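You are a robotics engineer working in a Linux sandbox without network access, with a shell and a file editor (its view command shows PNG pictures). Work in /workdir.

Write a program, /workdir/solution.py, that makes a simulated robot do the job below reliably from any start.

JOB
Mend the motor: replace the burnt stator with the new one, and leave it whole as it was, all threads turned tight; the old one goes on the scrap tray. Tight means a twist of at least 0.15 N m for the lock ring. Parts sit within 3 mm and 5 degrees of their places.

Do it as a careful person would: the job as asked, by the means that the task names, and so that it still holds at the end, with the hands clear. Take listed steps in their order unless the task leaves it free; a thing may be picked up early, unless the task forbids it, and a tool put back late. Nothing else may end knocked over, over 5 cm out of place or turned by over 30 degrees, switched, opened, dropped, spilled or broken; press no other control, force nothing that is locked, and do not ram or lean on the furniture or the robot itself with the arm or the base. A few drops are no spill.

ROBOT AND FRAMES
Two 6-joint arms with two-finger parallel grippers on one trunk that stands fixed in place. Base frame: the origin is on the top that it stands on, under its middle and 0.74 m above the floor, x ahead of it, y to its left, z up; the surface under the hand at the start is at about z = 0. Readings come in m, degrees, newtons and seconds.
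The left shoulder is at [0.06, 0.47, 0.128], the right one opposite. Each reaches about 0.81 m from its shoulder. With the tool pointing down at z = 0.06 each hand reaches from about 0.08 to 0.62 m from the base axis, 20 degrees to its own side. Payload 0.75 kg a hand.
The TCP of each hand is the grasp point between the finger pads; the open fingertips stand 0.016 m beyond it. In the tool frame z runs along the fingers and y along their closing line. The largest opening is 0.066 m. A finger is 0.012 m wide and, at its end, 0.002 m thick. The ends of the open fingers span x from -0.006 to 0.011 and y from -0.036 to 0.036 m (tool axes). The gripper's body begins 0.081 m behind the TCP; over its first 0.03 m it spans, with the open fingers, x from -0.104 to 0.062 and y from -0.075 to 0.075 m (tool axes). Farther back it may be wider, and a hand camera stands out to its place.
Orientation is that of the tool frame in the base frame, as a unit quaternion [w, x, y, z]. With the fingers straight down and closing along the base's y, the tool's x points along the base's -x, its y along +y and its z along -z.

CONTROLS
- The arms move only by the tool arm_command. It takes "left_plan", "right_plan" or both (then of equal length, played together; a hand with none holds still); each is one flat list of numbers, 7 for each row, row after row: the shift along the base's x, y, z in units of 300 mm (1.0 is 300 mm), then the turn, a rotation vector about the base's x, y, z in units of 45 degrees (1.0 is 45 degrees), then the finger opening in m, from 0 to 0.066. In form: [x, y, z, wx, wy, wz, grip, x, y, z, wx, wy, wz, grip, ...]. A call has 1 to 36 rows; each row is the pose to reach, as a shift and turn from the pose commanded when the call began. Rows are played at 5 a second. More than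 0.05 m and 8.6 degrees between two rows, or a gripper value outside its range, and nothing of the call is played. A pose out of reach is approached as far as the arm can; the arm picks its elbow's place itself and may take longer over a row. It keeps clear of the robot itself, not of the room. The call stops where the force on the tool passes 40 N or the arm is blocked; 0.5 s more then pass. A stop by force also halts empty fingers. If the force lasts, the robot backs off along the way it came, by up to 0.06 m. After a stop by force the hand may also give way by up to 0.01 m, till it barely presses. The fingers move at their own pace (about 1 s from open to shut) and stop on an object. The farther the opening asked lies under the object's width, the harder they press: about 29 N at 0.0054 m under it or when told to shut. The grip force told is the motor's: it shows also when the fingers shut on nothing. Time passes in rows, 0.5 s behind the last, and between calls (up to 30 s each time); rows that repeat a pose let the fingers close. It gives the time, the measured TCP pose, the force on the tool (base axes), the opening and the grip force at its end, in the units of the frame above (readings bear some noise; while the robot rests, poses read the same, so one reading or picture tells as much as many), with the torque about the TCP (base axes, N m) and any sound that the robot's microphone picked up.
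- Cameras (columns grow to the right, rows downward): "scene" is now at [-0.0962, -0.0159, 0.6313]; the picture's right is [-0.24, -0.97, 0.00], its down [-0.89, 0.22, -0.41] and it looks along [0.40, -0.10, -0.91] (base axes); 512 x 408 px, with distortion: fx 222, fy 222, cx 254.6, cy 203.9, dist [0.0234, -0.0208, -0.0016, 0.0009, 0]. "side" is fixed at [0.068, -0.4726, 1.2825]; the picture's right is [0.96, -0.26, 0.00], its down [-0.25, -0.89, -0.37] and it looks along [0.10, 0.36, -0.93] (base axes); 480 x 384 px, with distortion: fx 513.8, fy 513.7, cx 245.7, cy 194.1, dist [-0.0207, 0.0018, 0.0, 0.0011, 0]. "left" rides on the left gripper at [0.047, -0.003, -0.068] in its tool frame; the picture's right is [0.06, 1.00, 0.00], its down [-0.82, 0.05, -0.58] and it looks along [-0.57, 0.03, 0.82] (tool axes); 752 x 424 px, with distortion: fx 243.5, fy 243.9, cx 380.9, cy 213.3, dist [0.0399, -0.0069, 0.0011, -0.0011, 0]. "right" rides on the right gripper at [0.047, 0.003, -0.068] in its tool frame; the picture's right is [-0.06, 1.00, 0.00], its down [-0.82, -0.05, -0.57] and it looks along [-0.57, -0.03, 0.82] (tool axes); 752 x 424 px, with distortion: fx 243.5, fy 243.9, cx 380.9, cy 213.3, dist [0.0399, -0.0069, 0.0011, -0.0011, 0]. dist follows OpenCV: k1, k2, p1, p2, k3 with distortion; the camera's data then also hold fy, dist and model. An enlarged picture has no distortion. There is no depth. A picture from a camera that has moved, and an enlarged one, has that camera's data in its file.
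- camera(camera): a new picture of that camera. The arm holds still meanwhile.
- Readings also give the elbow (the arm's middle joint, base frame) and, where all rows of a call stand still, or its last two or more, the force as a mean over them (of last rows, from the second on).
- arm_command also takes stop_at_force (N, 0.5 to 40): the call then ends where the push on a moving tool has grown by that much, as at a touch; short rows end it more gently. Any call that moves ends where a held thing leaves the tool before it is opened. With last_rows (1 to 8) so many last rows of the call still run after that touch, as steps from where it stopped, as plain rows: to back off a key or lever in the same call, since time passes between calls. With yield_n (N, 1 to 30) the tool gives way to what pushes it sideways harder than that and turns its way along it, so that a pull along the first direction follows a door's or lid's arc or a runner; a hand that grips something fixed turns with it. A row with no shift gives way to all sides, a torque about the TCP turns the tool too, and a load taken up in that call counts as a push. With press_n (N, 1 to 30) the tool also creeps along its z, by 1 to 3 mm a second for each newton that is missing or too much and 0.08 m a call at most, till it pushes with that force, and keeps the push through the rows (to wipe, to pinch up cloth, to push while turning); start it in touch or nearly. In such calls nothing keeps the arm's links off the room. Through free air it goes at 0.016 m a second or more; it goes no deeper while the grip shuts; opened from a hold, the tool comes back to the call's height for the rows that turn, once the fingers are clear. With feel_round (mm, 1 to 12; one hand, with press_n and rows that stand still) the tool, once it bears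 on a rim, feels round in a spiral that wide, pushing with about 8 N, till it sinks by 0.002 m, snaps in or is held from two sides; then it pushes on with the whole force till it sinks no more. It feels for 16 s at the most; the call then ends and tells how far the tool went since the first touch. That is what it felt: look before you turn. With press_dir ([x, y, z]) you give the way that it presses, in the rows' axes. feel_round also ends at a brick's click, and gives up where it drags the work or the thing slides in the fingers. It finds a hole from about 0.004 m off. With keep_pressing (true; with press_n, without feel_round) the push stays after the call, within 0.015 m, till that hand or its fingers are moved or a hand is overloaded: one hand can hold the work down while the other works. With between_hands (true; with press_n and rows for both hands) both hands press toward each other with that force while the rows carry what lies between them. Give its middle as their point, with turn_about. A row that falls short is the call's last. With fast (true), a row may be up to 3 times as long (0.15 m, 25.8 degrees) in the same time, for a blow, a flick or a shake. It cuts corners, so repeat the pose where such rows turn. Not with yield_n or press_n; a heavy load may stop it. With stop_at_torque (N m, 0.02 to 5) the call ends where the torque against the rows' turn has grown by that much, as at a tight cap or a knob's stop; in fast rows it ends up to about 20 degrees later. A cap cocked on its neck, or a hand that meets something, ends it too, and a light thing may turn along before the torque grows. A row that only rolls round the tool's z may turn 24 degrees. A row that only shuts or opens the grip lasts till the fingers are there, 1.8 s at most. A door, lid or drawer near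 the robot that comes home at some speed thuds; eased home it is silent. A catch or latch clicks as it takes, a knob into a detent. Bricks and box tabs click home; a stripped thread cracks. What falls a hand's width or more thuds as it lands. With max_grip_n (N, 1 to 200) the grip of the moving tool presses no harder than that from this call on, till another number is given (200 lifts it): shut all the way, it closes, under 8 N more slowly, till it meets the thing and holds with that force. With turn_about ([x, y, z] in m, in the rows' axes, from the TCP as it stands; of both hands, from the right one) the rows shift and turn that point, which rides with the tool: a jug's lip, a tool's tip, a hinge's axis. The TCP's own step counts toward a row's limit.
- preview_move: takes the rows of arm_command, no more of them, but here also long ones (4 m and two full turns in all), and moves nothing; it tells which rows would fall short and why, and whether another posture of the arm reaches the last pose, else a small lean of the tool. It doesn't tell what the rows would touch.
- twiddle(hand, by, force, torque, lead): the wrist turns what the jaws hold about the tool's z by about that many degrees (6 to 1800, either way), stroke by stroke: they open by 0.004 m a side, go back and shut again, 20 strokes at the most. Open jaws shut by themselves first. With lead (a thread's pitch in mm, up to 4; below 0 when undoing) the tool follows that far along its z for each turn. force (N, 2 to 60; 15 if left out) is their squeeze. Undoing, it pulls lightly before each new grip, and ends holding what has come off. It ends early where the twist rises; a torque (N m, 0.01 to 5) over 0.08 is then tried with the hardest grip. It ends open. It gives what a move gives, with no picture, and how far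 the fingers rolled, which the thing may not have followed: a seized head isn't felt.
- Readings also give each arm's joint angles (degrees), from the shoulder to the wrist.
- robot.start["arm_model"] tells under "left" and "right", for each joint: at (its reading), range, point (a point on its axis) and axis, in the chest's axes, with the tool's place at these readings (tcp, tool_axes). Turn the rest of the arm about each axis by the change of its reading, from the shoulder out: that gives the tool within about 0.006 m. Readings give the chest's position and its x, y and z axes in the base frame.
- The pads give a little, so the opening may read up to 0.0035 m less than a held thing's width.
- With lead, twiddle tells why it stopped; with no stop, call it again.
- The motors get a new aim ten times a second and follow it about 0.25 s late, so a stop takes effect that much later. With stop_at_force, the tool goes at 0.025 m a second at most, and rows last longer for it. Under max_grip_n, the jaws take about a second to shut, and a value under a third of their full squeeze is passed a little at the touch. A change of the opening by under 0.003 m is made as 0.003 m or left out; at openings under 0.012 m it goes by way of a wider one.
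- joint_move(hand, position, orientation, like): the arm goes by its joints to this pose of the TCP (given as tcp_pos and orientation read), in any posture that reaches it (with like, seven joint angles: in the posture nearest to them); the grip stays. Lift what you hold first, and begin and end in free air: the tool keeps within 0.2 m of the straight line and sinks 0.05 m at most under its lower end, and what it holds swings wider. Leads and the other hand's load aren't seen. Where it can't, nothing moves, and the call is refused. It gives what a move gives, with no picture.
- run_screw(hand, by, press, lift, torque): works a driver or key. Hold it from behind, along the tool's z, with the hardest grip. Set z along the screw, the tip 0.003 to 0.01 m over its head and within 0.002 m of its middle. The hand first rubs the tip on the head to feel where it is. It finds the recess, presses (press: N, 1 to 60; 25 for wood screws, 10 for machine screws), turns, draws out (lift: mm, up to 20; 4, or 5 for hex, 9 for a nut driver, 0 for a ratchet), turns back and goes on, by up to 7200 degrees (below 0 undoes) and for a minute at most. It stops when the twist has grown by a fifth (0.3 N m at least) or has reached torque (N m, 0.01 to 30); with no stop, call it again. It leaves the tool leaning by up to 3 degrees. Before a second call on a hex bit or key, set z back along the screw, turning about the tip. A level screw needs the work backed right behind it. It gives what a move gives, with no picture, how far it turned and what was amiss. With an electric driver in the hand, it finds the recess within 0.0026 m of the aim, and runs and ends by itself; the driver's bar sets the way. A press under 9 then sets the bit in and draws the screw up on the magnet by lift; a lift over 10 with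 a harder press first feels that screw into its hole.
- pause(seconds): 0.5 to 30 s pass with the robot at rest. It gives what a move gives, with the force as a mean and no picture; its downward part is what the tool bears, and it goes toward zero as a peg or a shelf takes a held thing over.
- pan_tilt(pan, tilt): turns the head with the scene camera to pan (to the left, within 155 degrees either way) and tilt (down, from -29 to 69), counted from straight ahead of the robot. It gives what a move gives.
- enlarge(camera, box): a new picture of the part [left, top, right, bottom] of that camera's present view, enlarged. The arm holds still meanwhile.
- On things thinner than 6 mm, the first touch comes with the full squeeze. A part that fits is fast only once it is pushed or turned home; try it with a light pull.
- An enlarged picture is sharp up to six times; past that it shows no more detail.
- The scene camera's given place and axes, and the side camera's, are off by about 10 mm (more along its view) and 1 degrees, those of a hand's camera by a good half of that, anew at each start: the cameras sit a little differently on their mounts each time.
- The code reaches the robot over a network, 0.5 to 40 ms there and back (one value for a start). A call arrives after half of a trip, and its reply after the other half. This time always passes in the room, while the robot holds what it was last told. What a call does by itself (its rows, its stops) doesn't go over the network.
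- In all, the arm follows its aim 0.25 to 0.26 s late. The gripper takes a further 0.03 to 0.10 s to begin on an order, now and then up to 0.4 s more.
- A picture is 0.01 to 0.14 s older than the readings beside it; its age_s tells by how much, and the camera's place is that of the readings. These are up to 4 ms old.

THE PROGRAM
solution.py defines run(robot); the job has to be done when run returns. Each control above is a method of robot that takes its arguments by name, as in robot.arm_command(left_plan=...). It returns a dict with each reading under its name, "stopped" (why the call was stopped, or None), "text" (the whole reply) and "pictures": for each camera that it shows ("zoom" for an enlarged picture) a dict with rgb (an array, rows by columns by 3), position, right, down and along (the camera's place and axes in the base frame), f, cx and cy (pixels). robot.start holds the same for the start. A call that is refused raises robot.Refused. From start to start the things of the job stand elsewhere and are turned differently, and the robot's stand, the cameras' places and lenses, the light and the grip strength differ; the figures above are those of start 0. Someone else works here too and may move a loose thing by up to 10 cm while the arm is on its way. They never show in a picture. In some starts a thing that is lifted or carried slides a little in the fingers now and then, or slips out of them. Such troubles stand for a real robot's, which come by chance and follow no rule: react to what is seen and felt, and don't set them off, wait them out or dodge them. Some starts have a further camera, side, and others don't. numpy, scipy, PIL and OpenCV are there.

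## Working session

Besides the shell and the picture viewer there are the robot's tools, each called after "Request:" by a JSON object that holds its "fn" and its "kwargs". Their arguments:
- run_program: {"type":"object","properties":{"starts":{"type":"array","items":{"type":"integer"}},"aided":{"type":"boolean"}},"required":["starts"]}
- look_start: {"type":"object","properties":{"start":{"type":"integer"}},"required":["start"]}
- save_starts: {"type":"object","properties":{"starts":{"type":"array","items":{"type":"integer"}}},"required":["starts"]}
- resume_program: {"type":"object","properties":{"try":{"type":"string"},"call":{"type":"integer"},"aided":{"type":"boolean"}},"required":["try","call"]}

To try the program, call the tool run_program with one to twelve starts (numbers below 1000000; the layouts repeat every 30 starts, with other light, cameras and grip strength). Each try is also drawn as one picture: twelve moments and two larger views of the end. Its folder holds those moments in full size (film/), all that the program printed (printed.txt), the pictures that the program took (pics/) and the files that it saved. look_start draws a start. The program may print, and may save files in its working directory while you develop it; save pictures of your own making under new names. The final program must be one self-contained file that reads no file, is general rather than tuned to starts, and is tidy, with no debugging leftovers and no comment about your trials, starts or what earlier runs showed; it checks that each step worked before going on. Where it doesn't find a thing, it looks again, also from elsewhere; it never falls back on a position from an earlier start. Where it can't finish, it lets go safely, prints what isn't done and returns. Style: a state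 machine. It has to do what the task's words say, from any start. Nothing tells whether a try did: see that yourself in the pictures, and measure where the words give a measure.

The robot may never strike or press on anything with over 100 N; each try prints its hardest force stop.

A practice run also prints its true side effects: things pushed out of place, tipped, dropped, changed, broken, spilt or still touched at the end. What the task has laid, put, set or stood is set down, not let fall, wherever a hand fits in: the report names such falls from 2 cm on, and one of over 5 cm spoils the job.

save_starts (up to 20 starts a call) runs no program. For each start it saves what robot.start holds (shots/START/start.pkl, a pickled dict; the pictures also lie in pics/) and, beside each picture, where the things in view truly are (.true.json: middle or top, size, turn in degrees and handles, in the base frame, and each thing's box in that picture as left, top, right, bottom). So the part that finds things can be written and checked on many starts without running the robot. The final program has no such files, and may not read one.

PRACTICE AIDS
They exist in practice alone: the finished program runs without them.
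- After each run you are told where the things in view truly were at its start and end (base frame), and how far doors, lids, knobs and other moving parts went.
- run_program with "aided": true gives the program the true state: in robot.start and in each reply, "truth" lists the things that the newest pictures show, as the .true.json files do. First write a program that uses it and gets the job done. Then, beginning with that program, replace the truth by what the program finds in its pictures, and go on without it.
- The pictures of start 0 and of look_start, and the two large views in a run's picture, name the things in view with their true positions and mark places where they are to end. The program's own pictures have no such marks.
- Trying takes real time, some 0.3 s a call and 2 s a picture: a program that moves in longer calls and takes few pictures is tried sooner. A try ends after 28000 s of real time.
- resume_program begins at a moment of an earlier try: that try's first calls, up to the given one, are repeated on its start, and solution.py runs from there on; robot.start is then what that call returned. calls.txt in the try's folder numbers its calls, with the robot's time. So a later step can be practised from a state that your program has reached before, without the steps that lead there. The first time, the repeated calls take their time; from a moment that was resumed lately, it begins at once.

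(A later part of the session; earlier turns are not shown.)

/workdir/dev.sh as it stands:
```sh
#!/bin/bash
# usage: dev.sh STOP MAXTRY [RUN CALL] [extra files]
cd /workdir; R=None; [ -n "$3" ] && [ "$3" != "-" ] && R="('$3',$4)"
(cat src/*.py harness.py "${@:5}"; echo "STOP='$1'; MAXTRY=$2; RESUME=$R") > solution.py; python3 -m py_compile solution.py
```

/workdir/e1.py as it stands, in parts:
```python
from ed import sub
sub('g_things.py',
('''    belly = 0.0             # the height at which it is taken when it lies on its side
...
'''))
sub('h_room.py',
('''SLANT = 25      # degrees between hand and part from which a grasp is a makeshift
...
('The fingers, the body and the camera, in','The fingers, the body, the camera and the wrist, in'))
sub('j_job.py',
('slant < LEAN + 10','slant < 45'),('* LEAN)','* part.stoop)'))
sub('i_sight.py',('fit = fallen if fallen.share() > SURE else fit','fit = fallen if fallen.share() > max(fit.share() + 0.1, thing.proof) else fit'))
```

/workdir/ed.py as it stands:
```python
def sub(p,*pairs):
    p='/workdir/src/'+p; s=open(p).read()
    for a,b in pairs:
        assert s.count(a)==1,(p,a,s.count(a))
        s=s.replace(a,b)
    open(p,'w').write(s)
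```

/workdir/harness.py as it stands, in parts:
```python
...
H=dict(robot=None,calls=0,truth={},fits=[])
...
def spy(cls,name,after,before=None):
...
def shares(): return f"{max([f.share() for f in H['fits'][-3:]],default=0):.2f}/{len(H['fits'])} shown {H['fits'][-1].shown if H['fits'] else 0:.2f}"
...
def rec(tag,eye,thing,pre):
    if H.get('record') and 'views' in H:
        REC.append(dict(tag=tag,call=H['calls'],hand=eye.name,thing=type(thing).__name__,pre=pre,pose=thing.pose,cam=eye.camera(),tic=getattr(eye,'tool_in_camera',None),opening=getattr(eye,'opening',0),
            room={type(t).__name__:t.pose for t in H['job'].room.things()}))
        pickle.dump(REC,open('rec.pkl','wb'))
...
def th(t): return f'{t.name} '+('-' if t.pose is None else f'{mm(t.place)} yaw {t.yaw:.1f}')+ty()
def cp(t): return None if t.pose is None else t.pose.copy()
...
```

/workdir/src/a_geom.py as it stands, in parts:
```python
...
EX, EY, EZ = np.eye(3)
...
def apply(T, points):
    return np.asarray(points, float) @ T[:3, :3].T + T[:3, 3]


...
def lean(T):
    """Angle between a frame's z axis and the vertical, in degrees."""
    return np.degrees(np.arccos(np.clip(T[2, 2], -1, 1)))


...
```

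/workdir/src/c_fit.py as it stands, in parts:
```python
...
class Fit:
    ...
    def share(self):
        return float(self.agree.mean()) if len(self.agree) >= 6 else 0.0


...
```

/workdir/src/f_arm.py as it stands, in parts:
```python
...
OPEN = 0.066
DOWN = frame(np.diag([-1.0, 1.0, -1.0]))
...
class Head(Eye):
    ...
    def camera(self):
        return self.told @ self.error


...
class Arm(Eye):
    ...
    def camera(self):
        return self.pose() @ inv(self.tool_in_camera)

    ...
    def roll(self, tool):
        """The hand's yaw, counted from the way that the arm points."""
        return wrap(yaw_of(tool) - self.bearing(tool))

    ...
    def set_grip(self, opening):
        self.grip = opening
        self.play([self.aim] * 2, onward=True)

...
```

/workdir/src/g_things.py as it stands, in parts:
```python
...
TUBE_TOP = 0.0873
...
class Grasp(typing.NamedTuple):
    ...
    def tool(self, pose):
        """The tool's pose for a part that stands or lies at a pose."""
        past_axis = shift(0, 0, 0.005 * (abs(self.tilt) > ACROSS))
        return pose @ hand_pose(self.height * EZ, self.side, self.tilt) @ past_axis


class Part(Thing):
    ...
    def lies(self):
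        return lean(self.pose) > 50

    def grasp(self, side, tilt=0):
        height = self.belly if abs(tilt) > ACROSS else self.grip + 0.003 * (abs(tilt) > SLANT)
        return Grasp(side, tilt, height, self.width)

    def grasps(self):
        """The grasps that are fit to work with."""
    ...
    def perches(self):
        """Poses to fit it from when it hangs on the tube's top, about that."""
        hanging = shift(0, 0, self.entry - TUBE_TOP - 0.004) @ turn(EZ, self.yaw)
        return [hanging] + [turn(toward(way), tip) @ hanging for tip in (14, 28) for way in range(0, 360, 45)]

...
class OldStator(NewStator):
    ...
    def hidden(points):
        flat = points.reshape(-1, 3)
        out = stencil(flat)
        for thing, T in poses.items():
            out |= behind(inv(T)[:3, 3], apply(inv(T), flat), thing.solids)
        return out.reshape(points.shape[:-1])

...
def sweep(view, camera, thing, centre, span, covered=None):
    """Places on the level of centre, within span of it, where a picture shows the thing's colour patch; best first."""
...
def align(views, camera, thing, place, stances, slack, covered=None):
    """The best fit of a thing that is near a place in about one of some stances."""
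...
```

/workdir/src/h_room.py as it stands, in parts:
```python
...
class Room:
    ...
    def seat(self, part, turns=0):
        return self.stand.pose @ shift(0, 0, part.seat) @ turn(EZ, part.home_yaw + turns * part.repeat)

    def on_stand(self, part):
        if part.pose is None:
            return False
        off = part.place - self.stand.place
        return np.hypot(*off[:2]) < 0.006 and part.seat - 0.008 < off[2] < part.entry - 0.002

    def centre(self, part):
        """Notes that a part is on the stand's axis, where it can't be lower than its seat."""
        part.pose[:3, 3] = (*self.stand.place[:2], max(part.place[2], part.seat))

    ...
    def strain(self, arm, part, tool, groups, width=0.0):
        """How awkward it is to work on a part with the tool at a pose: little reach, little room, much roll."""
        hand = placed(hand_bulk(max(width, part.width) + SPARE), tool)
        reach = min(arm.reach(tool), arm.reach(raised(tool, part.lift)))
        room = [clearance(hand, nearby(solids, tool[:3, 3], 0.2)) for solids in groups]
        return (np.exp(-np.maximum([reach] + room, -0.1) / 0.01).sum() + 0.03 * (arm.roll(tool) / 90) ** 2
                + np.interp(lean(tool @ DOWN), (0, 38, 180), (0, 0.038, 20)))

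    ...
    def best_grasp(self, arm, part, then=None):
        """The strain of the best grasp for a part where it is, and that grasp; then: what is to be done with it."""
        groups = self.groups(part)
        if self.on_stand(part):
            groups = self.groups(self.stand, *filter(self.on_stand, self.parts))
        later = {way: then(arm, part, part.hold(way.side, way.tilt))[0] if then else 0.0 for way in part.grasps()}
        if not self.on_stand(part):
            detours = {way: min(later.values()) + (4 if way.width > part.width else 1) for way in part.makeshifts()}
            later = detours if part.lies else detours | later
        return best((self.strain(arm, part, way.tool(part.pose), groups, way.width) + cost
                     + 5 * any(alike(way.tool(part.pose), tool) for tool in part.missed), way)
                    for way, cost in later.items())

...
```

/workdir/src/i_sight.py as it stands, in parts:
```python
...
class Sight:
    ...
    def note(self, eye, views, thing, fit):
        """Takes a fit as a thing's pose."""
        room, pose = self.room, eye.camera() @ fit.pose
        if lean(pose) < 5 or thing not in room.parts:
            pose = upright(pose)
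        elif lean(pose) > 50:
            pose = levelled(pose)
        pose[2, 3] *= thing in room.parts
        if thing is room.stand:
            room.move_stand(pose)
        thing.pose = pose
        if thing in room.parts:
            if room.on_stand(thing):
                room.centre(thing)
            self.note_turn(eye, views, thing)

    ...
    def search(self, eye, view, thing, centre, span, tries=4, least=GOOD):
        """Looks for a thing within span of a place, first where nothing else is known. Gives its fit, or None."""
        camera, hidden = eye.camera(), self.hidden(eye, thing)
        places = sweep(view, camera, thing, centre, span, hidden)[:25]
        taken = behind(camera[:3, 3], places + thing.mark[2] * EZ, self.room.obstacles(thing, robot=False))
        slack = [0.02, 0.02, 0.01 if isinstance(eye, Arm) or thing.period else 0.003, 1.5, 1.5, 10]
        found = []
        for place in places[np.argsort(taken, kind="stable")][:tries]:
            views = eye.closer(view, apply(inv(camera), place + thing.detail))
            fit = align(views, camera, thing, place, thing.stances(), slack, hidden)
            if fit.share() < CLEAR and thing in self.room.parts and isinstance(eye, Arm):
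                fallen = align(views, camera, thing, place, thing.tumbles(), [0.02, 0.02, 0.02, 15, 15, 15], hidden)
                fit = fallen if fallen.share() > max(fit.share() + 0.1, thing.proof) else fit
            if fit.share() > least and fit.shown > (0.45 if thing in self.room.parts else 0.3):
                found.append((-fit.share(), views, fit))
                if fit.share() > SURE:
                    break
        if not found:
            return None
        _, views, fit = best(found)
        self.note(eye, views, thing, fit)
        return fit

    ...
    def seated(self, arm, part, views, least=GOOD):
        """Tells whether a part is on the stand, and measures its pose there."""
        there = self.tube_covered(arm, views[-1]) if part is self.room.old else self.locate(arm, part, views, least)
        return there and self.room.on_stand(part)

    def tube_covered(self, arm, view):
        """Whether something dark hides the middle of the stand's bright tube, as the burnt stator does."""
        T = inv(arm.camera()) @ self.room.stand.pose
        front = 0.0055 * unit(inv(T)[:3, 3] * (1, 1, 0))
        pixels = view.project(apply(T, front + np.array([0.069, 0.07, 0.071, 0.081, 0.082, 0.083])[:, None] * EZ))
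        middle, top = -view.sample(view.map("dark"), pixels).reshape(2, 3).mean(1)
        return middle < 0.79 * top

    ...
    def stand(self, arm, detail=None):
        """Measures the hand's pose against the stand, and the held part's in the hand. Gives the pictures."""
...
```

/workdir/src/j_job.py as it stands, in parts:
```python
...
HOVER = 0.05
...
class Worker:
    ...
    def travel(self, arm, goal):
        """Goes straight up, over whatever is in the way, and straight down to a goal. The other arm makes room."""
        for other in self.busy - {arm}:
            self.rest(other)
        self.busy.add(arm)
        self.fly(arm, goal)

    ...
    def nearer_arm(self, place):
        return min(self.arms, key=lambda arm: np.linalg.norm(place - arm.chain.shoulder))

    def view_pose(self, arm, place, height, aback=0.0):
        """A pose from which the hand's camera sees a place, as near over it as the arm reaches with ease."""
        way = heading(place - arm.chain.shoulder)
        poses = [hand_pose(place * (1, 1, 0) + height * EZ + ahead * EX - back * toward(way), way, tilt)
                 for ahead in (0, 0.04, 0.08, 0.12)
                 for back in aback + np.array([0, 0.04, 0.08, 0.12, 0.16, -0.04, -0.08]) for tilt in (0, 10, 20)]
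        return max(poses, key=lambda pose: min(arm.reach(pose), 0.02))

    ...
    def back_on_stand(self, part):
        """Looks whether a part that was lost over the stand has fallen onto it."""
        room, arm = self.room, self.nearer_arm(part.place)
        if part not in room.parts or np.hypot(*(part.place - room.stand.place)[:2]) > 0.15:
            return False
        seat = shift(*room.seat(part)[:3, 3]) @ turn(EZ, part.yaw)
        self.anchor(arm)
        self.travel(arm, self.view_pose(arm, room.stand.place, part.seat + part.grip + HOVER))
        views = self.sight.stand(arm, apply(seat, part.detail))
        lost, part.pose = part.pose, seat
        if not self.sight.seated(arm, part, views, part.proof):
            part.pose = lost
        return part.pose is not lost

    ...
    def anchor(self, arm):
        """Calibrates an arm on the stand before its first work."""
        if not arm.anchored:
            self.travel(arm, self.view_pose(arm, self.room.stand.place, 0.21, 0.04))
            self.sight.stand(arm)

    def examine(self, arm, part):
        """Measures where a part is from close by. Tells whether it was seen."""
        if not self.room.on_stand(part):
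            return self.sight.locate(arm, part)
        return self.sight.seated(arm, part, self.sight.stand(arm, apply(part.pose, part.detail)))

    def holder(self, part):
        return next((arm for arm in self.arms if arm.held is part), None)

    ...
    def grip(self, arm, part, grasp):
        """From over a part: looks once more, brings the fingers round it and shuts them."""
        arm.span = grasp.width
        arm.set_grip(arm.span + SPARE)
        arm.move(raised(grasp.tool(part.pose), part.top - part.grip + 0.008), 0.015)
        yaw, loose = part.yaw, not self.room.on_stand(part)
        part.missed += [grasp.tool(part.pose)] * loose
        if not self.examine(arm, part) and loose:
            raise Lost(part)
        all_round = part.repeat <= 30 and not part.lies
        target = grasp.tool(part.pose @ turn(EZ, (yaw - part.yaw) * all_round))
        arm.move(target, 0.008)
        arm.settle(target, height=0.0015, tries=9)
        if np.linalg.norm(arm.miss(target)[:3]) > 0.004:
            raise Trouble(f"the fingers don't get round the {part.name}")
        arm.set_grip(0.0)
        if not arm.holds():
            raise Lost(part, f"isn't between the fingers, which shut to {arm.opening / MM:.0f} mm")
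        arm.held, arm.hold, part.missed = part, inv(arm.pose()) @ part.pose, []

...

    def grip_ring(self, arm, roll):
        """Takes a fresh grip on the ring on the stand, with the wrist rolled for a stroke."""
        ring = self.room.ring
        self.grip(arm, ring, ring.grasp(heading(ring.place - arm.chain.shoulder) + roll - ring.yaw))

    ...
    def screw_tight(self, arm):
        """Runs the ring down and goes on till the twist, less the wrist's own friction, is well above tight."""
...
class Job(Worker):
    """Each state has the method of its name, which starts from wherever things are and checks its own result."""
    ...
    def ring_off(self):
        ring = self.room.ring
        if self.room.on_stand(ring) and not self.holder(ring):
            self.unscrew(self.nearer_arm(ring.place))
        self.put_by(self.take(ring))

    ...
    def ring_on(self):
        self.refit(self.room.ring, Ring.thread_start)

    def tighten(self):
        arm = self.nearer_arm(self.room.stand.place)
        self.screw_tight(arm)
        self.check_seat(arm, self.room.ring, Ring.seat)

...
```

```bash
cd /workdir && cat > t_e.py <<'EOF'
from ed import sub
sub('g_things.py',
("""        return lean(self.pose) > 50

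""","""        return lean(self.pose) > 50

    @property
    def cocked(self):
        return lean(self.pose) > 10

"""))
sub('h_room.py',
("""        off = part.place - self.stand.place
        return np.hypot(*off[:2]) < 0.006 and part.seat - 0.008 < off[2] < part.entry - 0.002
""","""        off, highest = part.place - self.stand.place, part.entry + (0.003 if part.cocked else -0.002)
        return np.hypot(*off[:2]) < 0.006 and part.seat - 0.008 < off[2] < highest
"""),
("""        if not self.on_stand(part):
            detours""","""        if part.cocked or not self.on_stand(part):
            detours"""))
sub('i_sight.py',
("""            if room.on_stand(thing):
                room.centre(thing)""","""            if room.on_stand(thing) and not thing.cocked:
                room.centre(thing)"""),
("""        places = sweep(view, camera, thing, centre, span, hidden)[:25]
""","""        places = sweep(view, camera, thing, centre, span, hidden)
        places = places[np.hypot(*places[:, :2].T) > 0.07][:25]
"""),
("""    def tube_covered(self""","""    def perched(self, arm, part, views):
        \"\"\"Tells whether a part hangs on the top of the stand's tube, and measures its pose there.\"\"\"
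        top = apply(self.room.stand.pose, TUBE_TOP * EZ)
        fit = align(views, arm.camera(), part, top, part.perches(), [0.003] * 3 + [10] * 3, self.hidden(arm, part))
        there = fit.share() > (0.4 if part is self.room.old else part.proof)
        if there:
            self.note(arm, views, part, fit)
        return there and self.room.on_stand(part)

    def tube_covered(self"""))
sub('j_job.py',
("""        views = self.sight.stand(arm, apply(seat, part.detail))
        lost, part.pose = part.pose, seat
        if not self.sight.seated(arm, part, views, part.proof):
""","""        views = self.sight.stand(arm, apply(seat, part.detail))
        lost, part.pose = part.pose, seat
        if not (self.sight.seated(arm, part, views, part.proof) or self.sight.perched(arm, part, views)):
"""),
("if not self.examine(arm, part) and loose:","if not self.examine(arm, part) and (loose or part is self.room.ring):"),
("""        if self.room.on_stand(ring) and not self.holder(ring):
""","""        if self.on_thread(ring):
"""),
("""    def grip_ring(self""","""    def on_thread(self, ring):
        return self.room.on_stand(ring) and not ring.cocked and not self.holder(ring)

    def grip_ring(self"""),
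("""        arm = self.nearer_arm(self.room.stand.place)
        self.screw_tight(arm)""","""        if not self.on_thread(self.room.ring):
            self.ring_on()
        arm = self.nearer_arm(self.room.stand.place)
        self.screw_tight(arm)"""))
EOF
python3 t_e.py
cat > x_bare.py <<'EOF'
_fit=Job.fit_stator
def fit_stator(s):
    if not H.get('bare'):
        H['bare']=True; room=s.room; arm=s.nearer_arm(room.stand.place); part=room.old
        s.anchor(arm); arm.set_grip(OPEN); s.travel(arm, s.view_pose(arm, room.stand.place, part.seat + part.grip + HOVER))
        s.sight.stand(arm, apply(room.seat(part), part.detail)); rec('bare',arm,part,None)
    _fit(s)
Job.fit_stator=fit_stator
EOF
cat >> harness.py <<'EOF'
if hasattr(Sight,'perched'): spy(Sight,'perched',lambda p,r,s,a,t,*x:(rec('perched',a,t,p),f'{r} {shares()} {th(t)} lean {lean(t.pose):.0f}')[1],lambda s,a,t,*x:cp(t))
EOF
./dev.sh END 8 070_start6011 359
```

```text
(no output)
```

Request:
{"fn": "resume_program", "kwargs": {"try": "070_start6011", "call": 359, "aided": true}}

```text
start 6011: the program ran to its end; ended at 959 s after 413 calls; force stops 0; side effects: none; picture: runs/074_start6011/film.png
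truly, at the start (base frame, m): thrust stand middle [0.285, -0.005, 0.043], turned -140.0 degrees; new stator middle [0.352, 0.252, 0.012], turned -65.0 degrees; lock ring middle [0.285, -0.005, 0.08], turned -140.0 degrees; propeller rotor middle [0.285, -0.005, 0.087], turned -140.0 degrees; wire guard middle [0.285, -0.005, 0.085], turned -140.0 degrees; scrap tray top [0.278, -0.267, 0.004], turned -51.0 degrees; spares tray middle [0.352, 0.252, 0.007], turned -65.0 degrees; scrap tray middle [0.278, -0.267, 0.014], turned -51.0 degrees; motor leaflet middle [0.554, -0.074, 0.133], turned -89.0 degrees
truly, at the end (base frame, m): thrust stand middle [0.285, -0.005, 0.043], turned -140.0 degrees; new stator middle [0.285, -0.005, 0.069], turned -95.0 degrees; lock ring middle [0.285, -0.005, 0.08], turned -85.0 degrees; propeller rotor middle [0.285, -0.005, 0.087], turned -142.0 degrees; wire guard middle [0.285, -0.005, 0.085], turned -140.0 degrees; burnt stator middle [0.283, -0.268, 0.012], turned 180.0 degrees; scrap tray top [0.278, -0.267, 0.004], turned -51.0 degrees; scrap tray middle [0.278, -0.267, 0.014], turned -51.0 degrees; spares tray middle [0.352, 0.252, 0.007], turned -65.0 degrees
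Trying to turn the lock ring tight: the lock ring isn't between the fingers, which shut to 0 mm.
!== END call 772 t=959.0 real 410s cpu 40s
```

```bash
cd /workdir && sed -n 1,62p runs/074_start6011/log.txt | cut -c1-250
```

```text
== RECOVER call 359 t=None real 0s cpu 1s
  [366] fly: miss [ 1.3 -0.4  1.2] l tip=[294.2   2.8 128.5] roll=0 lean=[ 0.  -8.5] F=[ 1.7 -5.  -2. ] w=0.066
  [368] stand: 0.88/2 corr [-0.2  2.  -0.2] [0.3 0.3 0.1] thrust stand [295.5   2.4  -0. ] yaw -49.9 <true -1 bel -1>
  [368] locate: False 0.44/7 shown 1.00 lock ring [295.5   2.4  77.2] yaw 110.2 <true -1 bel -1> moved [0. 0. 0.]
  [368] perched: True 0.98/54 shown 1.00 lock ring [298.3   3.9  84.9] yaw 110.5 <true -1 bel -1> lean 36
== TIGHTEN call 368 t=487.7 real 12s cpu 3s
  [370] fly: miss [-1.2 -1.3 -2. ] l tip=[328.2  15.8 129.5] roll=123 lean=[30.1 18.3] F=[-6.1  7.4 -0.4] w=0.066
  [371] stand: 0.87/2 corr [ 1.7 -1.8 -0.6] [-0.3  0.3  0.3] thrust stand [295.5   2.4  -0. ] yaw -49.9 <true -1 bel -1>
  [375] stand: 0.80/2 corr [0.  0.4 0.5] [ 0.1 -0.1 -0. ] thrust stand [295.5   2.4  -0. ] yaw -49.9 <true -1 bel -1>
  [375] locate: True 0.90/1 shown 0.87 lock ring [299.6   3.4  83.8] yaw 110.7 <true -1 bel -1> moved [ 1.3 -0.5 -1.2]
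Trying to turn the lock ring tight: the lock ring isn't between the fingers, which shut to 0 mm.
== RECOVER call 383 t=510.4 real 33s cpu 5s
  [389] fly: miss [ 5.2  1.  -1.3] l tip=[290.2   1.4 131. ] roll=-0 lean=[ 0.2 -9.6] F=[-4.6  8.5 -2.1] w=0.066
  [391] stand: 0.89/2 corr [-1.6  1.7  0.4] [-0.  -0.2 -0.3] thrust stand [295.5   2.4  -0. ] yaw -49.9 <true -15 bel -1>
  [391] locate: False 0.57/7 shown 1.00 lock ring [295.5   2.4  77.2] yaw 110.7 <true -15 bel -1> moved [0. 0. 0.]
  [391] perched: False 0.68/54 shown 1.00 lock ring [295.5   2.4  77.2] yaw 110.7 <true -15 bel -1> lean 0
  [393] fly: miss [-0.2  2.  -1.3] l tip=[281.5  37.  201.3] roll=-0 lean=[  0.1 -10.1] F=[  3.9 -10.    2.7] w=0.066
  [395] search: left True 0.98/90 shown 1.00 lock ring [453.1  84.1  -0.5] yaw 91.2 <true -15 bel -1> moved [153.6  80.7 -84.3]
== TIGHTEN call 395 t=528.1 real 53s cpu 10s
  [398] fly: miss [-0.2 -0.6 -0.4] l tip=[429.9  84.2  49.5] roll=56 lean=[  0.  -27.9] F=[0.9 0.  2.8] w=0.066
  [400] search: left True 1.00/6 shown 1.00 lock ring [452.1  84.5   1.8] yaw 89.4 <true -15 bel -1> moved [-1.   0.4  2.3]
  [404] locate: True 0.97/1 shown 1.00 lock ring [451.6  84.3   2.1] yaw 89.4 <true -15 bel -1> moved [-0.6 -0.3  0.2]
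  [415] grip: 270 tilt 28 w 0.024 hold [1.9 1.9 4. ] l tip=[451.4  82.3   9. ] roll=52 lean=[ -0.4 -27.7] F=[-0.4  1.6  0.2] w=0.0219 part=[451.6  84.3   2.1] lean 0.0 yaw 89.4
  [418] fly: miss [ -4.3  -2.4 -13. ] l tip=[200.4 162.3  50. ] roll=-41 lean=[ -0.3 -28.7] F=[ 1.7 -4.2 -1.9] w=0.0219 part=[202.3 161.8  43.1] lean 0.9 yaw -5.0
  [420] hold: 0.97 [-0.5 -1.9  0.2] [-0.1 -1.5  0.1] l tip=[200.4 162.3  50. ] roll=-41 lean=[ -0.3 -28.7] F=[ 1.7 -4.2 -1.9] w=0.0219 part=[200.4 161.4  43.2] lean 2.5 yaw -5.0
  [427] feel: True 8.5:2 7.8:3 5.8:3 3.2:2 1.5:3 1.4:10
  [430] release: l tip=[201.5 161.3   8.9] roll=-40 lean=[ -0.5 -26.1] F=[-0.2  0.9 -4. ] w=0.0219 part=[201.5 160.7   2.1] lean 0.1 yaw -4.8
  [432] locate: True 0.97/1 shown 1.00 lock ring [201.4 160.1   1.2] yaw -4.8 <true -15 bel -1> moved [-0.1 -0.6 -0.9]
  [435] fly: miss [-0.1  2.   0.8] l tip=[201.5 158.2  52.9] roll=0 lean=[-0.3 -0.4] F=[-0.5  6.2 -1. ] w=0.066
  [437] search: left True 0.98/6 shown 1.00 lock ring [202.5 160.1   0.2] yaw -4.7 <true -15 bel -1> moved [ 1.1 -0.1 -1. ]
  [441] locate: True 1.00/1 shown 1.00 lock ring [202.2 160.1   0.6] yaw -4.7 <true -15 bel -1> moved [-0.3  0.1  0.3]
  [443] grip: 300 tilt 0 w 0.024 hold [-0.6 -0.5 -1. ] l tip=[202.4 160.9   2.1] roll=1 lean=[0.1 0.1] F=[ 1.  -2.9  4.1] w=0.0221 part=[202.2 160.1   0.6] lean 0.0 yaw -4.7
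  [446] fly: miss [-1.   0.1 -0.1] l tip=[297.2   2.7 108.8] roll=-47 lean=[0.1 0.4] F=[ 4.4 -8.   1.3] w=0.0221 part=[296.5   2.3 107.3] lean 0.3 yaw -50.1
  [448] hold: 0.94 [ 0.2  0.  -0.5] [-0.3  0.3 -0. ] l tip=[297.2   2.7 108.8] roll=-47 lean=[0.1 0.4] F=[ 4.4 -8.   1.3] w=0.0221 part=[297.    2.2 107.4] lean 0.4 yaw -50.1
  [448] stand: 0.90/6 corr [0.8 0.3 0.1] [ 0.1 -0.1 -0. ] thrust stand [295.5   2.4  -0. ] yaw -49.9 <true -15 bel -1>
  [452] hold: 0.91 [ 0.1  0.  -0.3] [ 0.   0.4 -0. ] l tip=[295.2   3.4  95.3] roll=-46 lean=[-0.3  0.2] F=[  5.8 -11.5   0.8] w=0.0221 part=[295.   3.  94.] lean 0.9 yaw -49.9
  [452] stand: 0.91/6 corr [-0.1  0.1  0. ] [ 0.1 -0.   0. ] thrust stand [295.5   2.4  -0. ] yaw -49.9 <true -15 bel -1>
  [456] hold: 0.91 [ 0.1  0.  -0.2] [ 0.2  0.2 -0. ] l tip=[295.7   3.4  95.6] roll=-47 lean=[-0.8 -0.4] F=[ 1.  -3.4 -2. ] w=0.0221 part=[295.5   2.9  94.3] lean 0.2 yaw -49.7
  [456] stand: 0.91/6 corr [-0.  -0.1  0.1] [-0.1  0.  -0. ] thrust stand [295.5   2.4  -0. ] yaw -49.9 <true -15 bel -1>
  [465] enter: True (0.1,-0.0,6.6)0 (0.4,-0.4,6.2)2 (0.2,0.5,3.9)2 (0.3,-0.4,3.5)2 (0.2,-0.1,3.5)1 (0.3,-0.3,0.5)2 (0.3,-0.2,-0.6)2 (0.5,-0.1,-1.7)4 (-0.3,0.4,-5.7)-1
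  [468] feel: True 81.6:1 81.4:2 80.3:6
  [471] release: l tip=[295.6   2.6  84.5] roll=-46 lean=[-0.7 -1. ] F=[-1.6  1.3 -3.1] w=0.0221 part=[295.4   2.1  83.2] lean 0.6 yaw -49.5
  [473] stand: 0.87/2 corr [-0.2 -0.1 -0.1] [ 0. -0.  0.] thrust stand [295.5   2.4  -0. ] yaw -49.9 <true -15 bel -1>
  [473] locate: True 0.92/1 shown 1.00 lock ring [295.5   2.4  80.1] yaw -49.5 <true -15 bel -1> moved [ 0.   0.  -3.1]
  [476] fly: miss [-2.4 -0.7 -1. ] l tip=[297.9   3.  133.5] roll=59 lean=[ 0.7 -0.2] F=[-1.7  3.4 -0.9] w=0.066
  [477] stand: 0.94/2 corr [-1.2 -0.5  0.1] [-0.4  0.2 -0. ] thrust stand [295.5   2.4  -0. ] yaw -49.9 <true -15 bel -1>
  [486] stand: 0.88/2 corr [ 1.  -1.3 -0.2] [-0.1 -0.3 -0.1] thrust stand [295.5   2.4  -0. ] yaw -49.9 <true -15 bel -1>
  [486] locate: True 0.95/1 shown 1.00 lock ring [295.5   2.4  79.9] yaw -49.5 <true -15 bel -1> moved [ 0.   0.  -0.1]
  [497] grip: 136 tilt 0 w 0.024 hold [ 0.  -0.3  0.3] l tip=[295.2   2.4  82.8] roll=150 lean=[-0.  -0.1] F=[-0.5  2.2  0.9] w=0.0225 part=[295.5   2.4  79.9] lean 0.0 yaw -49.5
-10:0.07/0.3 -20:0.06/0.2 -30:0.08/0.8 -40:0.09/0.6 -50:0.03/0.9 -60:0.04/1.0 -70:0.05/1.0 -80:0.05/1.0 -90:0.07/2.1 -100:0.08/2.0 -110:0.12/2.2 -120:0.10/2.1 -130:0.11/2.2 -140:0.11/2.2 -150:0.10/2.4 -160:0.12/2.4 -170:0.11/2.4 -180:0.07/2.4 -190:0.
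  [534] stand: 0.86/2 corr [ 0.2 -0.  -0.2] [-0.   0.1  0.1] thrust stand [295.5   2.4  -0. ] yaw -49.9 <true -15 bel -1>
  [534] locate: True 0.89/1 shown 1.00 lock ring [295.5   2.4  79.4] yaw 10.9 <true -15 bel -1> moved [1.2 0.1 0. ]
  [537] grip: 76 tilt 0 w 0.024 hold [ 0.4 -0.1  2.3] l tip=[295.4   2.7  84.2] roll=150 lean=[0.2 0.1] F=[-4.4  8.   0.3] w=0.0225 part=[295.5   2.4  79.4] lean 0.0 yaw 10.9
-10:0.08/0.2 -20:0.09/0.4 -30:0.05/0.6 -40:0.07/0.8 -50:0.06/0.9 -60:0.09/1.1 -70:0.08/1.3 -80:0.12/1.3 -90:0.10/1.5 -100:0.09/1.5 -110:0.07/1.6 -120:0.11/1.8 -130:0.15/1.9 -140:0.11/1.9 -150:0.10/2.0 -160:0.11/2.0 -170:0.11/1.9 -180:0.07/2.1 -190:0.
  [574] stand: 0.88/2 corr [-0.   0.1  0.2] [ 0. -0. -0.] thrust stand [295.5   2.4  -0. ] yaw -49.9 <true -15 bel -1>
  [574] locate: True 0.89/1 shown 1.00 lock ring [295.5   2.4  78.7] yaw 71.4 <true -15 bel -1> moved [ 0.7  0.3 -0.1]
  [577] grip: 15 tilt 0 w 0.024 hold [-0.5 -0.1 -0.8] l tip=[295.3   1.9  80.4] roll=149 lean=[0.1 0.3] F=[-1.   5.8  0.2] w=0.0225 part=[295.5   2.4  78.7] lean 0.0 yaw 71.4
-10:0.08/0.2 -20:0.08/0.6 -30:0.06/0.8 -40:0.09/0.8 -50:0.11/0.9 -60:0.08/1.0 -70:0.11/1.4 -80:0.10/1.3 -90:0.10/1.6 -100:0.08/1.4 -110:0.10/1.6 -120:0.11/1.6 -130:0.09/1.8 -140:0.09/1.9 -150:0.10/1.9 -160:0.11/1.8 -170:0.07/1.9 -180:0.11/1.9 -190:0.
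  [614] stand: 0.88/2 corr [-0.1 -0.2  0.1] [-0.1 -0.  -0. ] thrust stand [295.5   2.4  -0. ] yaw -49.9 <true -15 bel -1>
  [614] locate: True 0.93/1 shown 1.00 lock ring [295.5   2.4  77.7] yaw 131.5 <true -15 bel -1> moved [ 0.6  0.4 -0.5]
  [617] grip: -45 tilt 0 w 0.024 hold [-0.7 -0.   0.2] l tip=[295.4   1.7  80.4] roll=150 lean=[0.1 0.4] F=[-3.8  5.3 -0.1] w=0.0225 part=[295.5   2.4  77.7] lean 0.0 yaw 131.5
-10:0.10/0.2 -20:0.09/0.3 -30:0.01/0.5 -40:0.11/0.7 -50:0.08/0.6 -60:0.10/1.0 -70:0.10/1.3 -80:0.09/1.4 -90:0.09/1.4 -100:0.09/1.6 -110:0.11/1.7 -120:0.07/1.7 -130:0.09/1.9 -140:0.08/2.0 -150:0.09/1.9 -160:0.10/1.9 -170:0.08/2.0 -180:0.11/2.0 -190:0.
```

```bash
cd /workdir && cat > t_e.py <<'EOF'
from ed import sub
sub('h_room.py',
("""little reach, little room, much roll.\"\"\"""","""little reach or room, much roll or lean.\"\"\""""),
("""                + np.interp(lean(tool @ DOWN), (0, 38, 180), (0, 0.038, 20)))""",
"""                + np.interp(lean(tool @ DOWN), (0, 38, 180), (0, 0.038, 20)) + 10 * tool[2, 1] ** 2 * (not part.lies))"""))
EOF
python3 t_e.py; grep -n "def strain" -A8 src/h_room.py; ./dev.sh ROTOR_ON 8 070_start6011 359
```

```text
111:    def strain(self, arm, part, tool, groups, width=0.0):
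112-        """How awkward it is to work on a part with the tool at a pose: little reach or room, much roll or lean."""
113-        hand = placed(hand_bulk(max(width, part.width) + SPARE), tool)
114-        reach = min(arm.reach(tool), arm.reach(raised(tool, part.lift)))
115-        room = [clearance(hand, nearby(solids, tool[:3, 3], 0.2)) for solids in groups]
116-        return (np.exp(-np.maximum([reach] + room, -0.1) / 0.01).sum() + 0.03 * (arm.roll(tool) / 90) ** 2
117-                + np.interp(lean(tool @ DOWN), (0, 38, 180), (0, 0.038, 20)) + 10 * tool[2, 1] ** 2 * (not part.lies))
118-
119-    def best_seat(self, arm, part, hold):
--
147:        def strain(arm):
148-            cost, way = self.best_grasp(arm, part, then)
149-            return cost if then else cost + self.parking(arm, part, part.hold(way.side, way.tilt))[0]
150-
151-        return min(arms, key=strain)
152-
153-    def reserved(self, *without):
154-        """The room that a hand will need over the trays and over the parts that are put by."""
155-        spots = [(self.scrap.place, 0.01)] + [(part.place, part.grip) for part in self.parts
```

Request:
{"fn": "resume_program", "kwargs": {"try": "070_start6011", "call": 359, "aided": true}}

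```text
start 6011: the program ran to its end; ended at 716 s after 219 calls; force stops 0; side effects: none; picture: runs/075_start6011/film.png
truly, at the start (base frame, m): thrust stand middle [0.285, -0.005, 0.043], turned -140.0 degrees; new stator middle [0.352, 0.252, 0.012], turned -65.0 degrees; lock ring middle [0.285, -0.005, 0.08], turned -140.0 degrees; propeller rotor middle [0.285, -0.005, 0.087], turned -140.0 degrees; wire guard middle [0.285, -0.005, 0.085], turned -140.0 degrees; scrap tray top [0.278, -0.267, 0.004], turned -51.0 degrees; spares tray middle [0.352, 0.252, 0.007], turned -65.0 degrees; scrap tray middle [0.278, -0.267, 0.014], turned -51.0 degrees; motor leaflet middle [0.554, -0.074, 0.133], turned -89.0 degrees
truly, at the end (base frame, m): thrust stand middle [0.285, -0.005, 0.043], turned -140.0 degrees; new stator middle [0.285, -0.005, 0.069], turned -111.0 degrees; lock ring middle [0.285, -0.005, 0.08], turned 47.0 degrees; propeller rotor middle [0.491, 0.488, 0.027], turned -86.0 degrees; wire guard middle [0.443, -0.449, 0.073], turned 138.0 degrees; burnt stator middle [0.283, -0.268, 0.012], turned 180.0 degrees; scrap tray top [0.278, -0.267, 0.004], turned -51.0 degrees; motor leaflet middle [0.554, -0.074, 0.133], turned -89.0 degrees; scrap tray middle [0.278, -0.267, 0.014], turned -51.0 degrees; spares tray middle [0.352, 0.252, 0.007], turned -65.0 degrees
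!== ROTOR_ON call 578 t=715.5 real 286s cpu 7s
```

```bash
cd /workdir && sed -n 1,34p runs/075_start6011/log.txt | cut -c1-220; ./dev.sh RING_ON 8 070_start6001 224
```

```text
== RECOVER call 359 t=None real 0s cpu 0s
  [366] fly: miss [1.1 0.2 0.4] l tip=[294.3   2.2 129.3] roll=0 lean=[ 0.  -8.8] F=[  3.  -10.1   1.4] w=0.066
  [368] stand: 0.89/2 corr [-0.3  2.1 -0.4] [0.3 0.3 0.1] thrust stand [295.5   2.4  -0. ] yaw -49.9 <true -1 bel -1>
  [368] locate: False 0.39/7 shown 1.00 lock ring [295.5   2.4  77.2] yaw 110.2 <true -1 bel -1> moved [0. 0. 0.]
  [368] perched: True 0.97/54 shown 1.00 lock ring [298.3   3.8  84.7] yaw 106.7 <true -1 bel -1> lean 36
== TIGHTEN call 368 t=487.7 real 9s cpu 3s
  [371] fly: miss [-0.7 -2.2 -1.8] l tip=[327.8  16.8 129.1] roll=-116 lean=[  2.6 -35.8] F=[-8.7 10.7 -1.6] w=0.066
  [372] stand: 0.83/2 corr [ 1.6 -0.4 -0.5] [-0.2 -0.2  0.1] thrust stand [295.5   2.4  -0. ] yaw -49.9 <true -1 bel -1>
  [376] stand: 0.74/2 corr [-0.1  0.2  0.2] [ 0.1 -0.2 -0. ] thrust stand [295.5   2.4  -0. ] yaw -49.9 <true -1 bel -1>
  [376] locate: True 0.92/1 shown 1.00 lock ring [298.6   3.7  84.1] yaw 106.4 <true -1 bel -1> moved [ 0.3 -0.1 -0.7]
  [379] grip: 90 tilt 0 w 0.024 hold [ 0.2  0.1 -0. ] l tip=[299.8   4.3  86.1] roll=-113 lean=[  2.2 -35.2] F=[1.  1.3 0.4] w=0.0225 part=[298.6   3.7  84.1] lean 35.1 yaw 106.4
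  [383] fly: miss [0.5 1.4 0.7] l tip=[294.8   0.9 108.9] roll=-46 lean=[ 0.4 -0.2] F=[  4.6 -10.2   0.6] w=0.0225 part=[295.    1.  106.5] lean 0.0 yaw 160.0
  [385] hold: 0.93 [ 0.1  0.  -0.4] [-0.1  0.5  0. ] l tip=[294.8   0.9 108.9] roll=-46 lean=[ 0.4 -0.2] F=[  4.6 -10.2   0.6] w=0.0225 part=[294.8   0.8 106.9] lean 0.0 yaw 160.0
  [385] stand: 0.85/6 corr [-1.3  0.6 -0.1] [-0.1  0.2 -0. ] thrust stand [295.5   2.4  -0. ] yaw -49.9 <true -1 bel -1>
  [389] hold: 0.96 [ 0.1  0.  -0.4] [-0.1 -0.1 -0. ] l tip=[295.6   1.4 101.1] roll=-46 lean=[ 0.4 -0.5] F=[-0.1 -0.3  2.7] w=0.0225 part=[295.5   1.3  99. ] lean 0.2 yaw 160.0
  [389] stand: 0.87/6 corr [ 0.2  0.  -0.1] [ 0.1 -0.   0. ] thrust stand [295.5   2.4  -0. ] yaw -49.9 <true -1 bel -1>
  [393] hold: 0.90 [ 0.   0.1 -0.2] [-0.1  0.2 -0. ] l tip=[295.4   2.6  97.4] roll=-46 lean=[ 0.  -0.3] F=[-3.4  8.6 -0.6] w=0.0225 part=[295.4   2.4  95.2] lean 0.3 yaw 160.2
  [393] stand: 0.90/6 corr [ 0.1  0.3 -0.2] [-0.  0. -0.] thrust stand [295.5   2.4  -0. ] yaw -49.9 <true -1 bel -1>
  [401] enter: True (-0.6,0.1,4.9)-1 (0.1,-0.7,4.8)1 (0.7,-0.4,4.6)2 (0.4,0.3,3.3)3 (0.3,0.2,1.4)3 (-0.6,0.2,-0.6)2 (-0.3,0.0,-3.6)2 (0.1,-0.2,-4.3)2
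  [403] feel: True 81.1:2 79.9:6
  [406] release: l tip=[295.4   2.6  82.1] roll=-47 lean=[ 0.  -0.5] F=[-5.3 10.1 -1.4] w=0.0225 part=[295.4   2.4  79.9] lean 0.4 yaw 160.0
  [408] stand: 0.87/2 corr [-0.1 -0.2  0.2] [-0. -0. -0.] thrust stand [295.5   2.4  -0. ] yaw -49.9 <true -1 bel -1>
  [408] locate: True 0.88/1 shown 1.00 lock ring [295.5   2.4  80. ] yaw 160.0 <true -1 bel -1> moved [0.  0.  0.1]
  [411] fly: miss [ 1.4 -0.3 -1.7] l tip=[294.1   2.7 134.2] roll=59 lean=[ 0.4 -0.2] F=[ 2.7 -6.2  1.1] w=0.066
  [412] stand: 0.93/2 corr [-1.2 -0.5 -0. ] [-0.4  0.2 -0. ] thrust stand [295.5   2.4  -0. ] yaw -49.9 <true -1 bel -1>
  [421] stand: 0.88/2 corr [ 0.9 -1.4 -0.2] [-0.1 -0.2 -0.1] thrust stand [295.5   2.4  -0. ] yaw -49.9 <true -1 bel -1>
  [421] locate: True 0.89/1 shown 1.00 lock ring [295.5   2.4  80.1] yaw 160.1 <true -1 bel -1> moved [0.  0.  0.1]
  [424] grip: -73 tilt 0 w 0.024 hold [ 1.3 -0.1 -1.1] l tip=[295.4   3.7  81.5] roll=150 lean=[ 0.3 -0.2] F=[-0.3 -2.2  0. ] w=0.0223 part=[295.5   2.4  80.1] lean 0.0 yaw 160.1
-10:0.07/0.8 -20:0.04/0.5 -30:0.09/0.7 -40:0.08/0.8 -50:0.13/1.0 -60:0.13/1.2 -70:0.08/1.3 -80:0.10/1.4 -90:0.12/1.6 -100:0.11/1.8 -110:0.12/1.8 -120:0.10/1.9 -130:0.09/2.1 -140:0.10/2.2 -150:0.11/2.1 -160:0.11/2.3 -170:
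  [461] stand: 0.88/2 corr [-0.2  0.1  0.3] [-0.  -0.1 -0. ] thrust stand [295.5   2.4  -0. ] yaw -49.9 <true -1 bel -1>
  [461] locate: True 0.94/1 shown 1.00 lock ring [295.5   2.4  79.3] yaw -139.9 <true -1 bel -1> moved [ 0.7  0.6 -0.1]
  [464] grip: 227 tilt 0 w 0.024 hold [-0.8 -0.2  2. ] l tip=[295.2   1.6  83.8] roll=150 lean=[-0.   0.4] F=[-3.2 10.2 -0.8] w=0.0221 part=[295.5   2.4  79.3] lean 0.0 yaw -139.9
-10:0.10/0.1 -20:0.04/0.4 -30:0.11/0.5 -40:0.09/0.7 -50:0.09/0.9 -60:0.10/1.1 -70:0.12/1.5 -80:0.10/1.4 -90:0.05/1.6 -100:0.11/2.0 -110:0.12/2.0 -120:0.06/1.9 -130:0.09/2.1 -140:0.10/2.3 -150:0.09/2.3 -160:0.09/2.4 -170:
  [501] stand: 0.88/2 corr [ 0.3  0.3 -0.3] [0.1 0.1 0. ] thrust stand [295.5   2.4  -0. ] yaw -49.9 <true -1 bel -1>
```

Request:
{"fn": "resume_program", "kwargs": {"try": "070_start6001", "call": 224, "aided": true}}

```text
start 6001: the program ran to its end; ended at 443 s after 95 calls; force stops 0; side effects: none; picture: runs/076_start6001/film.png
truly, at the start (base frame, m): thrust stand middle [0.255, -0.013, 0.043], turned -128.0 degrees; new stator middle [0.309, 0.231, 0.012], turned -76.0 degrees; lock ring middle [0.255, -0.013, 0.08], turned -128.0 degrees; propeller rotor middle [0.255, -0.013, 0.087], turned -128.0 degrees; wire guard middle [0.255, -0.013, 0.085], turned -128.0 degrees; scrap tray top [0.297, -0.264, 0.004], turned -81.0 degrees; motor leaflet middle [0.544, 0.068, 0.133], turned -86.0 degrees; spares tray middle [0.309, 0.231, 0.007], turned -76.0 degrees; scrap tray middle [0.297, -0.264, 0.014], turned -81.0 degrees
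truly, at the end (base frame, m): thrust stand middle [0.255, -0.013, 0.043], turned -128.0 degrees; new stator middle [0.256, -0.013, 0.069], turned -129.0 degrees; lock ring middle [0.17, -0.19, 0.005], turned 114.0 degrees; propeller rotor middle [0.359, 0.504, 0.027], turned -77.0 degrees; wire guard middle [0.501, -0.44, 0.073], turned 139.0 degrees; burnt stator middle [0.297, -0.262, 0.012], turned -88.0 degrees; scrap tray top [0.297, -0.264, 0.004], turned -81.0 degrees; scrap tray middle [0.297, -0.264, 0.014], turned -81.0 degrees; spares tray middle [0.309, 0.231, 0.007], turned -76.0 degrees; motor leaflet middle [0.544, 0.068, 0.133], turned -86.0 degrees
!== RING_ON call 319 t=443.1 real 91s cpu 12s
```

```bash
cd /workdir && sed -n 1,34p runs/076_start6001/log.txt | cut -c1-220
```

```text
== RECOVER call 224 t=None real 0s cpu 1s
  [230] fly: miss [ 0.1  0.2 -2.2] r tip=[254.4 -16.  119.4] roll=0 lean=[ 0.1 -0.1] F=[2.1 9.7 0.3] w=0.0659
  [232] stand: 0.68/2 corr [ 0.1 -0.3 -0. ] [ 0.2 -0.2 -0.1] thrust stand [254.5 -15.8  -0. ] yaw -38.6
  [232] perched: True 0.57/54 shown 1.00 burnt stator [253.5 -16.8  84.3] yaw -40.8 lean 29
== SCRAP_STATOR call 232 t=350.0 real 7s cpu 2s
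  [235] fly: miss [-1.1 -0.6 -1.7] r tip=[263.6 -11.2 139.7] roll=-14 lean=[3.7 7.7] F=[-4.9 -9.8 -2.4] w=0.0659
  [236] stand: 0.92/2 corr [-0.1  0.4  0.3] [-0.2  0.  -0.1] thrust stand [254.5 -15.8  -0. ] yaw -38.6
  [240] stand: 0.93/2 corr [-0.5 -0.4 -0. ] [ 0.1 -0.1  0.1] thrust stand [254.5 -15.8  -0. ] yaw -38.6
  [246] grip: 90 tilt 20 w 0.0305 hold [-1.5  0.3 -0.8] r tip=[254.4 -16.6  88.1] roll=-15 lean=[4. 9.] F=[2.7 7.9 0.3] w=0.0297 part=[253.5 -16.8  84.3] lean 28.7 yaw -40.8
  [249] fly: miss [ 1.7  0.2 -8.7] r tip=[ 268.3 -286.6  138.7] roll=0 lean=[ 0.2 -0.4] F=[4.8 2.8 0.2] w=0.0297 part=[ 268.  -286.4  134.8] lean 19.0 yaw -48.5
  [251] search: right True 0.97/33 shown 0.78 scrap tray [ 295.1 -266.1    0. ] yaw 8.1 moved [2.5 0.5 0. ]
  [253] fly: miss [-0.7  0.4 -0.7] r tip=[ 296.1 -267.7   68.4] roll=60 lean=[ -0.3 -19.2] F=[ 1.7 -0.2  2.9] w=0.0297 part=[ 295.9 -266.6   64.7] lean 0.4 yaw -0.3
  [255] hold: 1.00 [-0.8 -0.3  0.8] [-0.  -3.3 -0. ] r tip=[ 296.1 -267.7   68.4] roll=60 lean=[ -0.3 -19.2] F=[ 1.7 -0.2  2.9] w=0.0297 part=[ 296.1 -265.5   64.1] lean 3.1 yaw -0.3
  [262] feel: True 12.7:0 11.7:2 10.4:2 8.9:3 7.3:4 7.3:9
  [265] release: r tip=[ 295.5 -267.    12.7] roll=59 lean=[  0.  -16.4] F=[-0.1 -0.1 -4.9] w=0.0297 part=[ 295.4 -265.     8.3] lean 0.3 yaw 0.4
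  [267] locate: True 0.93/1 shown 1.00 burnt stator [ 295.1 -265.     7.7] yaw 0.4 moved [-0.3  0.1 -0.6]
== FIT_STATOR call 267 t=391.6 real 42s cpu 8s
  [270] fly: miss [-2.9 -1.7  2.2] r tip=[ 372.8 -468.4  247.8] roll=1 lean=[ 0.5 -0.3] F=[-5.4 -0.6 -3.4] w=0.0448
  [272] fly: miss [ 0.9  0.2 -0.1] l tip=[303.9 232.4  54.6] roll=30 lean=[-0.3 -9.9] F=[-0.1 -1.2  2.7] w=0.0656
  [274] search: left True 0.92/6 shown 1.00 new stator [307.  229.    6.1] yaw 13.5 <true -8 bel -8> moved [-6.1 -1.   5.9]
  [278] locate: True 0.93/1 shown 1.00 new stator [307.5 229.1   5.8] yaw 14.1 <true -8 bel -7> moved [ 0.5  0.1 -0.3]
  [283] grip: 330 tilt 10 w 0.0305 hold [-1.2  1.  -0.6] l tip=[306.2 228.5  10. ] roll=31 lean=[-0.3 -9.9] F=[-0.3 -1.1  2.4] w=0.0297 part=[307.5 229.1   5.8] lean 0.0 yaw 14.1
  [286] fly: miss [-0.5  1.9  0.7] l tip=[253.7 -17.1 110.8] roll=-1 lean=[-0.2 -9.9] F=[ 2.6 -9.2  1.3] w=0.0297 part=[255.  -17.7 106.5] lean 0.1 yaw -38.9
  [288] hold: 0.84 [-0.1  0.  -0.1] [ 0.  -0.8 -0. ] l tip=[253.7 -17.1 110.8] roll=-1 lean=[-0.2 -9.9] F=[ 2.6 -9.2  1.3] w=0.0297 part=[254.2 -18.  106.1] lean 1.6 yaw -38.9
  [288] stand: 0.83/6 corr [ 0.2  0.7 -0.1] [-0.1  0.1 -0. ] thrust stand [254.5 -15.8  -0. ] yaw -38.6 <true -1 bel -0>
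  [292] hold: 0.85 [ 0.   0.  -0.2] [ 0.2  0.  -0. ] l tip=[255.3 -14.3 103.7] roll=-1 lean=[-0.7 -8.4] F=[ 0.4 -1.2  3.1] w=0.0297 part=[255.8 -15.3  99. ] lean 1.0 yaw -38.5
  [292] stand: 0.83/6 corr [ 0.2 -0.1  0. ] [ 0.1  0.  -0. ] thrust stand [254.5 -15.8  -0. ] yaw -38.6 <true -1 bel 0>
  [296] hold: 0.84 [ 0.   0.  -0.1] [ 0.2  0.1 -0. ] l tip=[253.2 -14.6  97.2] roll=-1 lean=[-0.8 -7.7] F=[ 1.  -1.4  2.1] w=0.0297 part=[253.6 -15.6  92.4] lean 0.4 yaw -38.5
  [296] stand: 0.83/6 corr [0.1 0.2 0.1] [-0.  -0.1  0. ] thrust stand [254.5 -15.8  -0. ] yaw -38.6 <true -1 bel 0>
  [301] enter: True (-0.5,0.3,4.0)1 (-0.7,0.4,0.3)2 (-0.4,0.5,-1.0)0 (-0.2,0.3,-2.7)2 (-0.0,0.1,-4.5)2
  [314] feel: True 82.1:3 80.9:2 78.5:2 76.4:3 74.9:3 71.5:2 69.9:2 67.5:2 66.0:3 64.5:3 62.0:6 62.0:10 62.0:11
  [317] release: l tip=[254.5 -14.9  66.7] roll=-1 lean=[-0.3 -8.3] F=[-2.1  2.6 -3. ] w=0.0297 part=[254.9 -15.8  62. ] lean 1.0 yaw -38.8
  [319] stand: 0.89/2 corr [-0.1 -0.1 -0.2] [-0.  0. -0.] thrust stand [254.5 -15.8  -0. ] yaw -38.6 <true -1 bel -0>
  [319] locate: True 0.78/1 shown 0.88 new stator [254.5 -15.8  62.7] yaw -39.9 <true -1 bel -1> moved [0.  0.  0.5]
```

```bash
cd /workdir && ./dev.sh END 8 - - x_bare.py
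```

```text
(no output)
```

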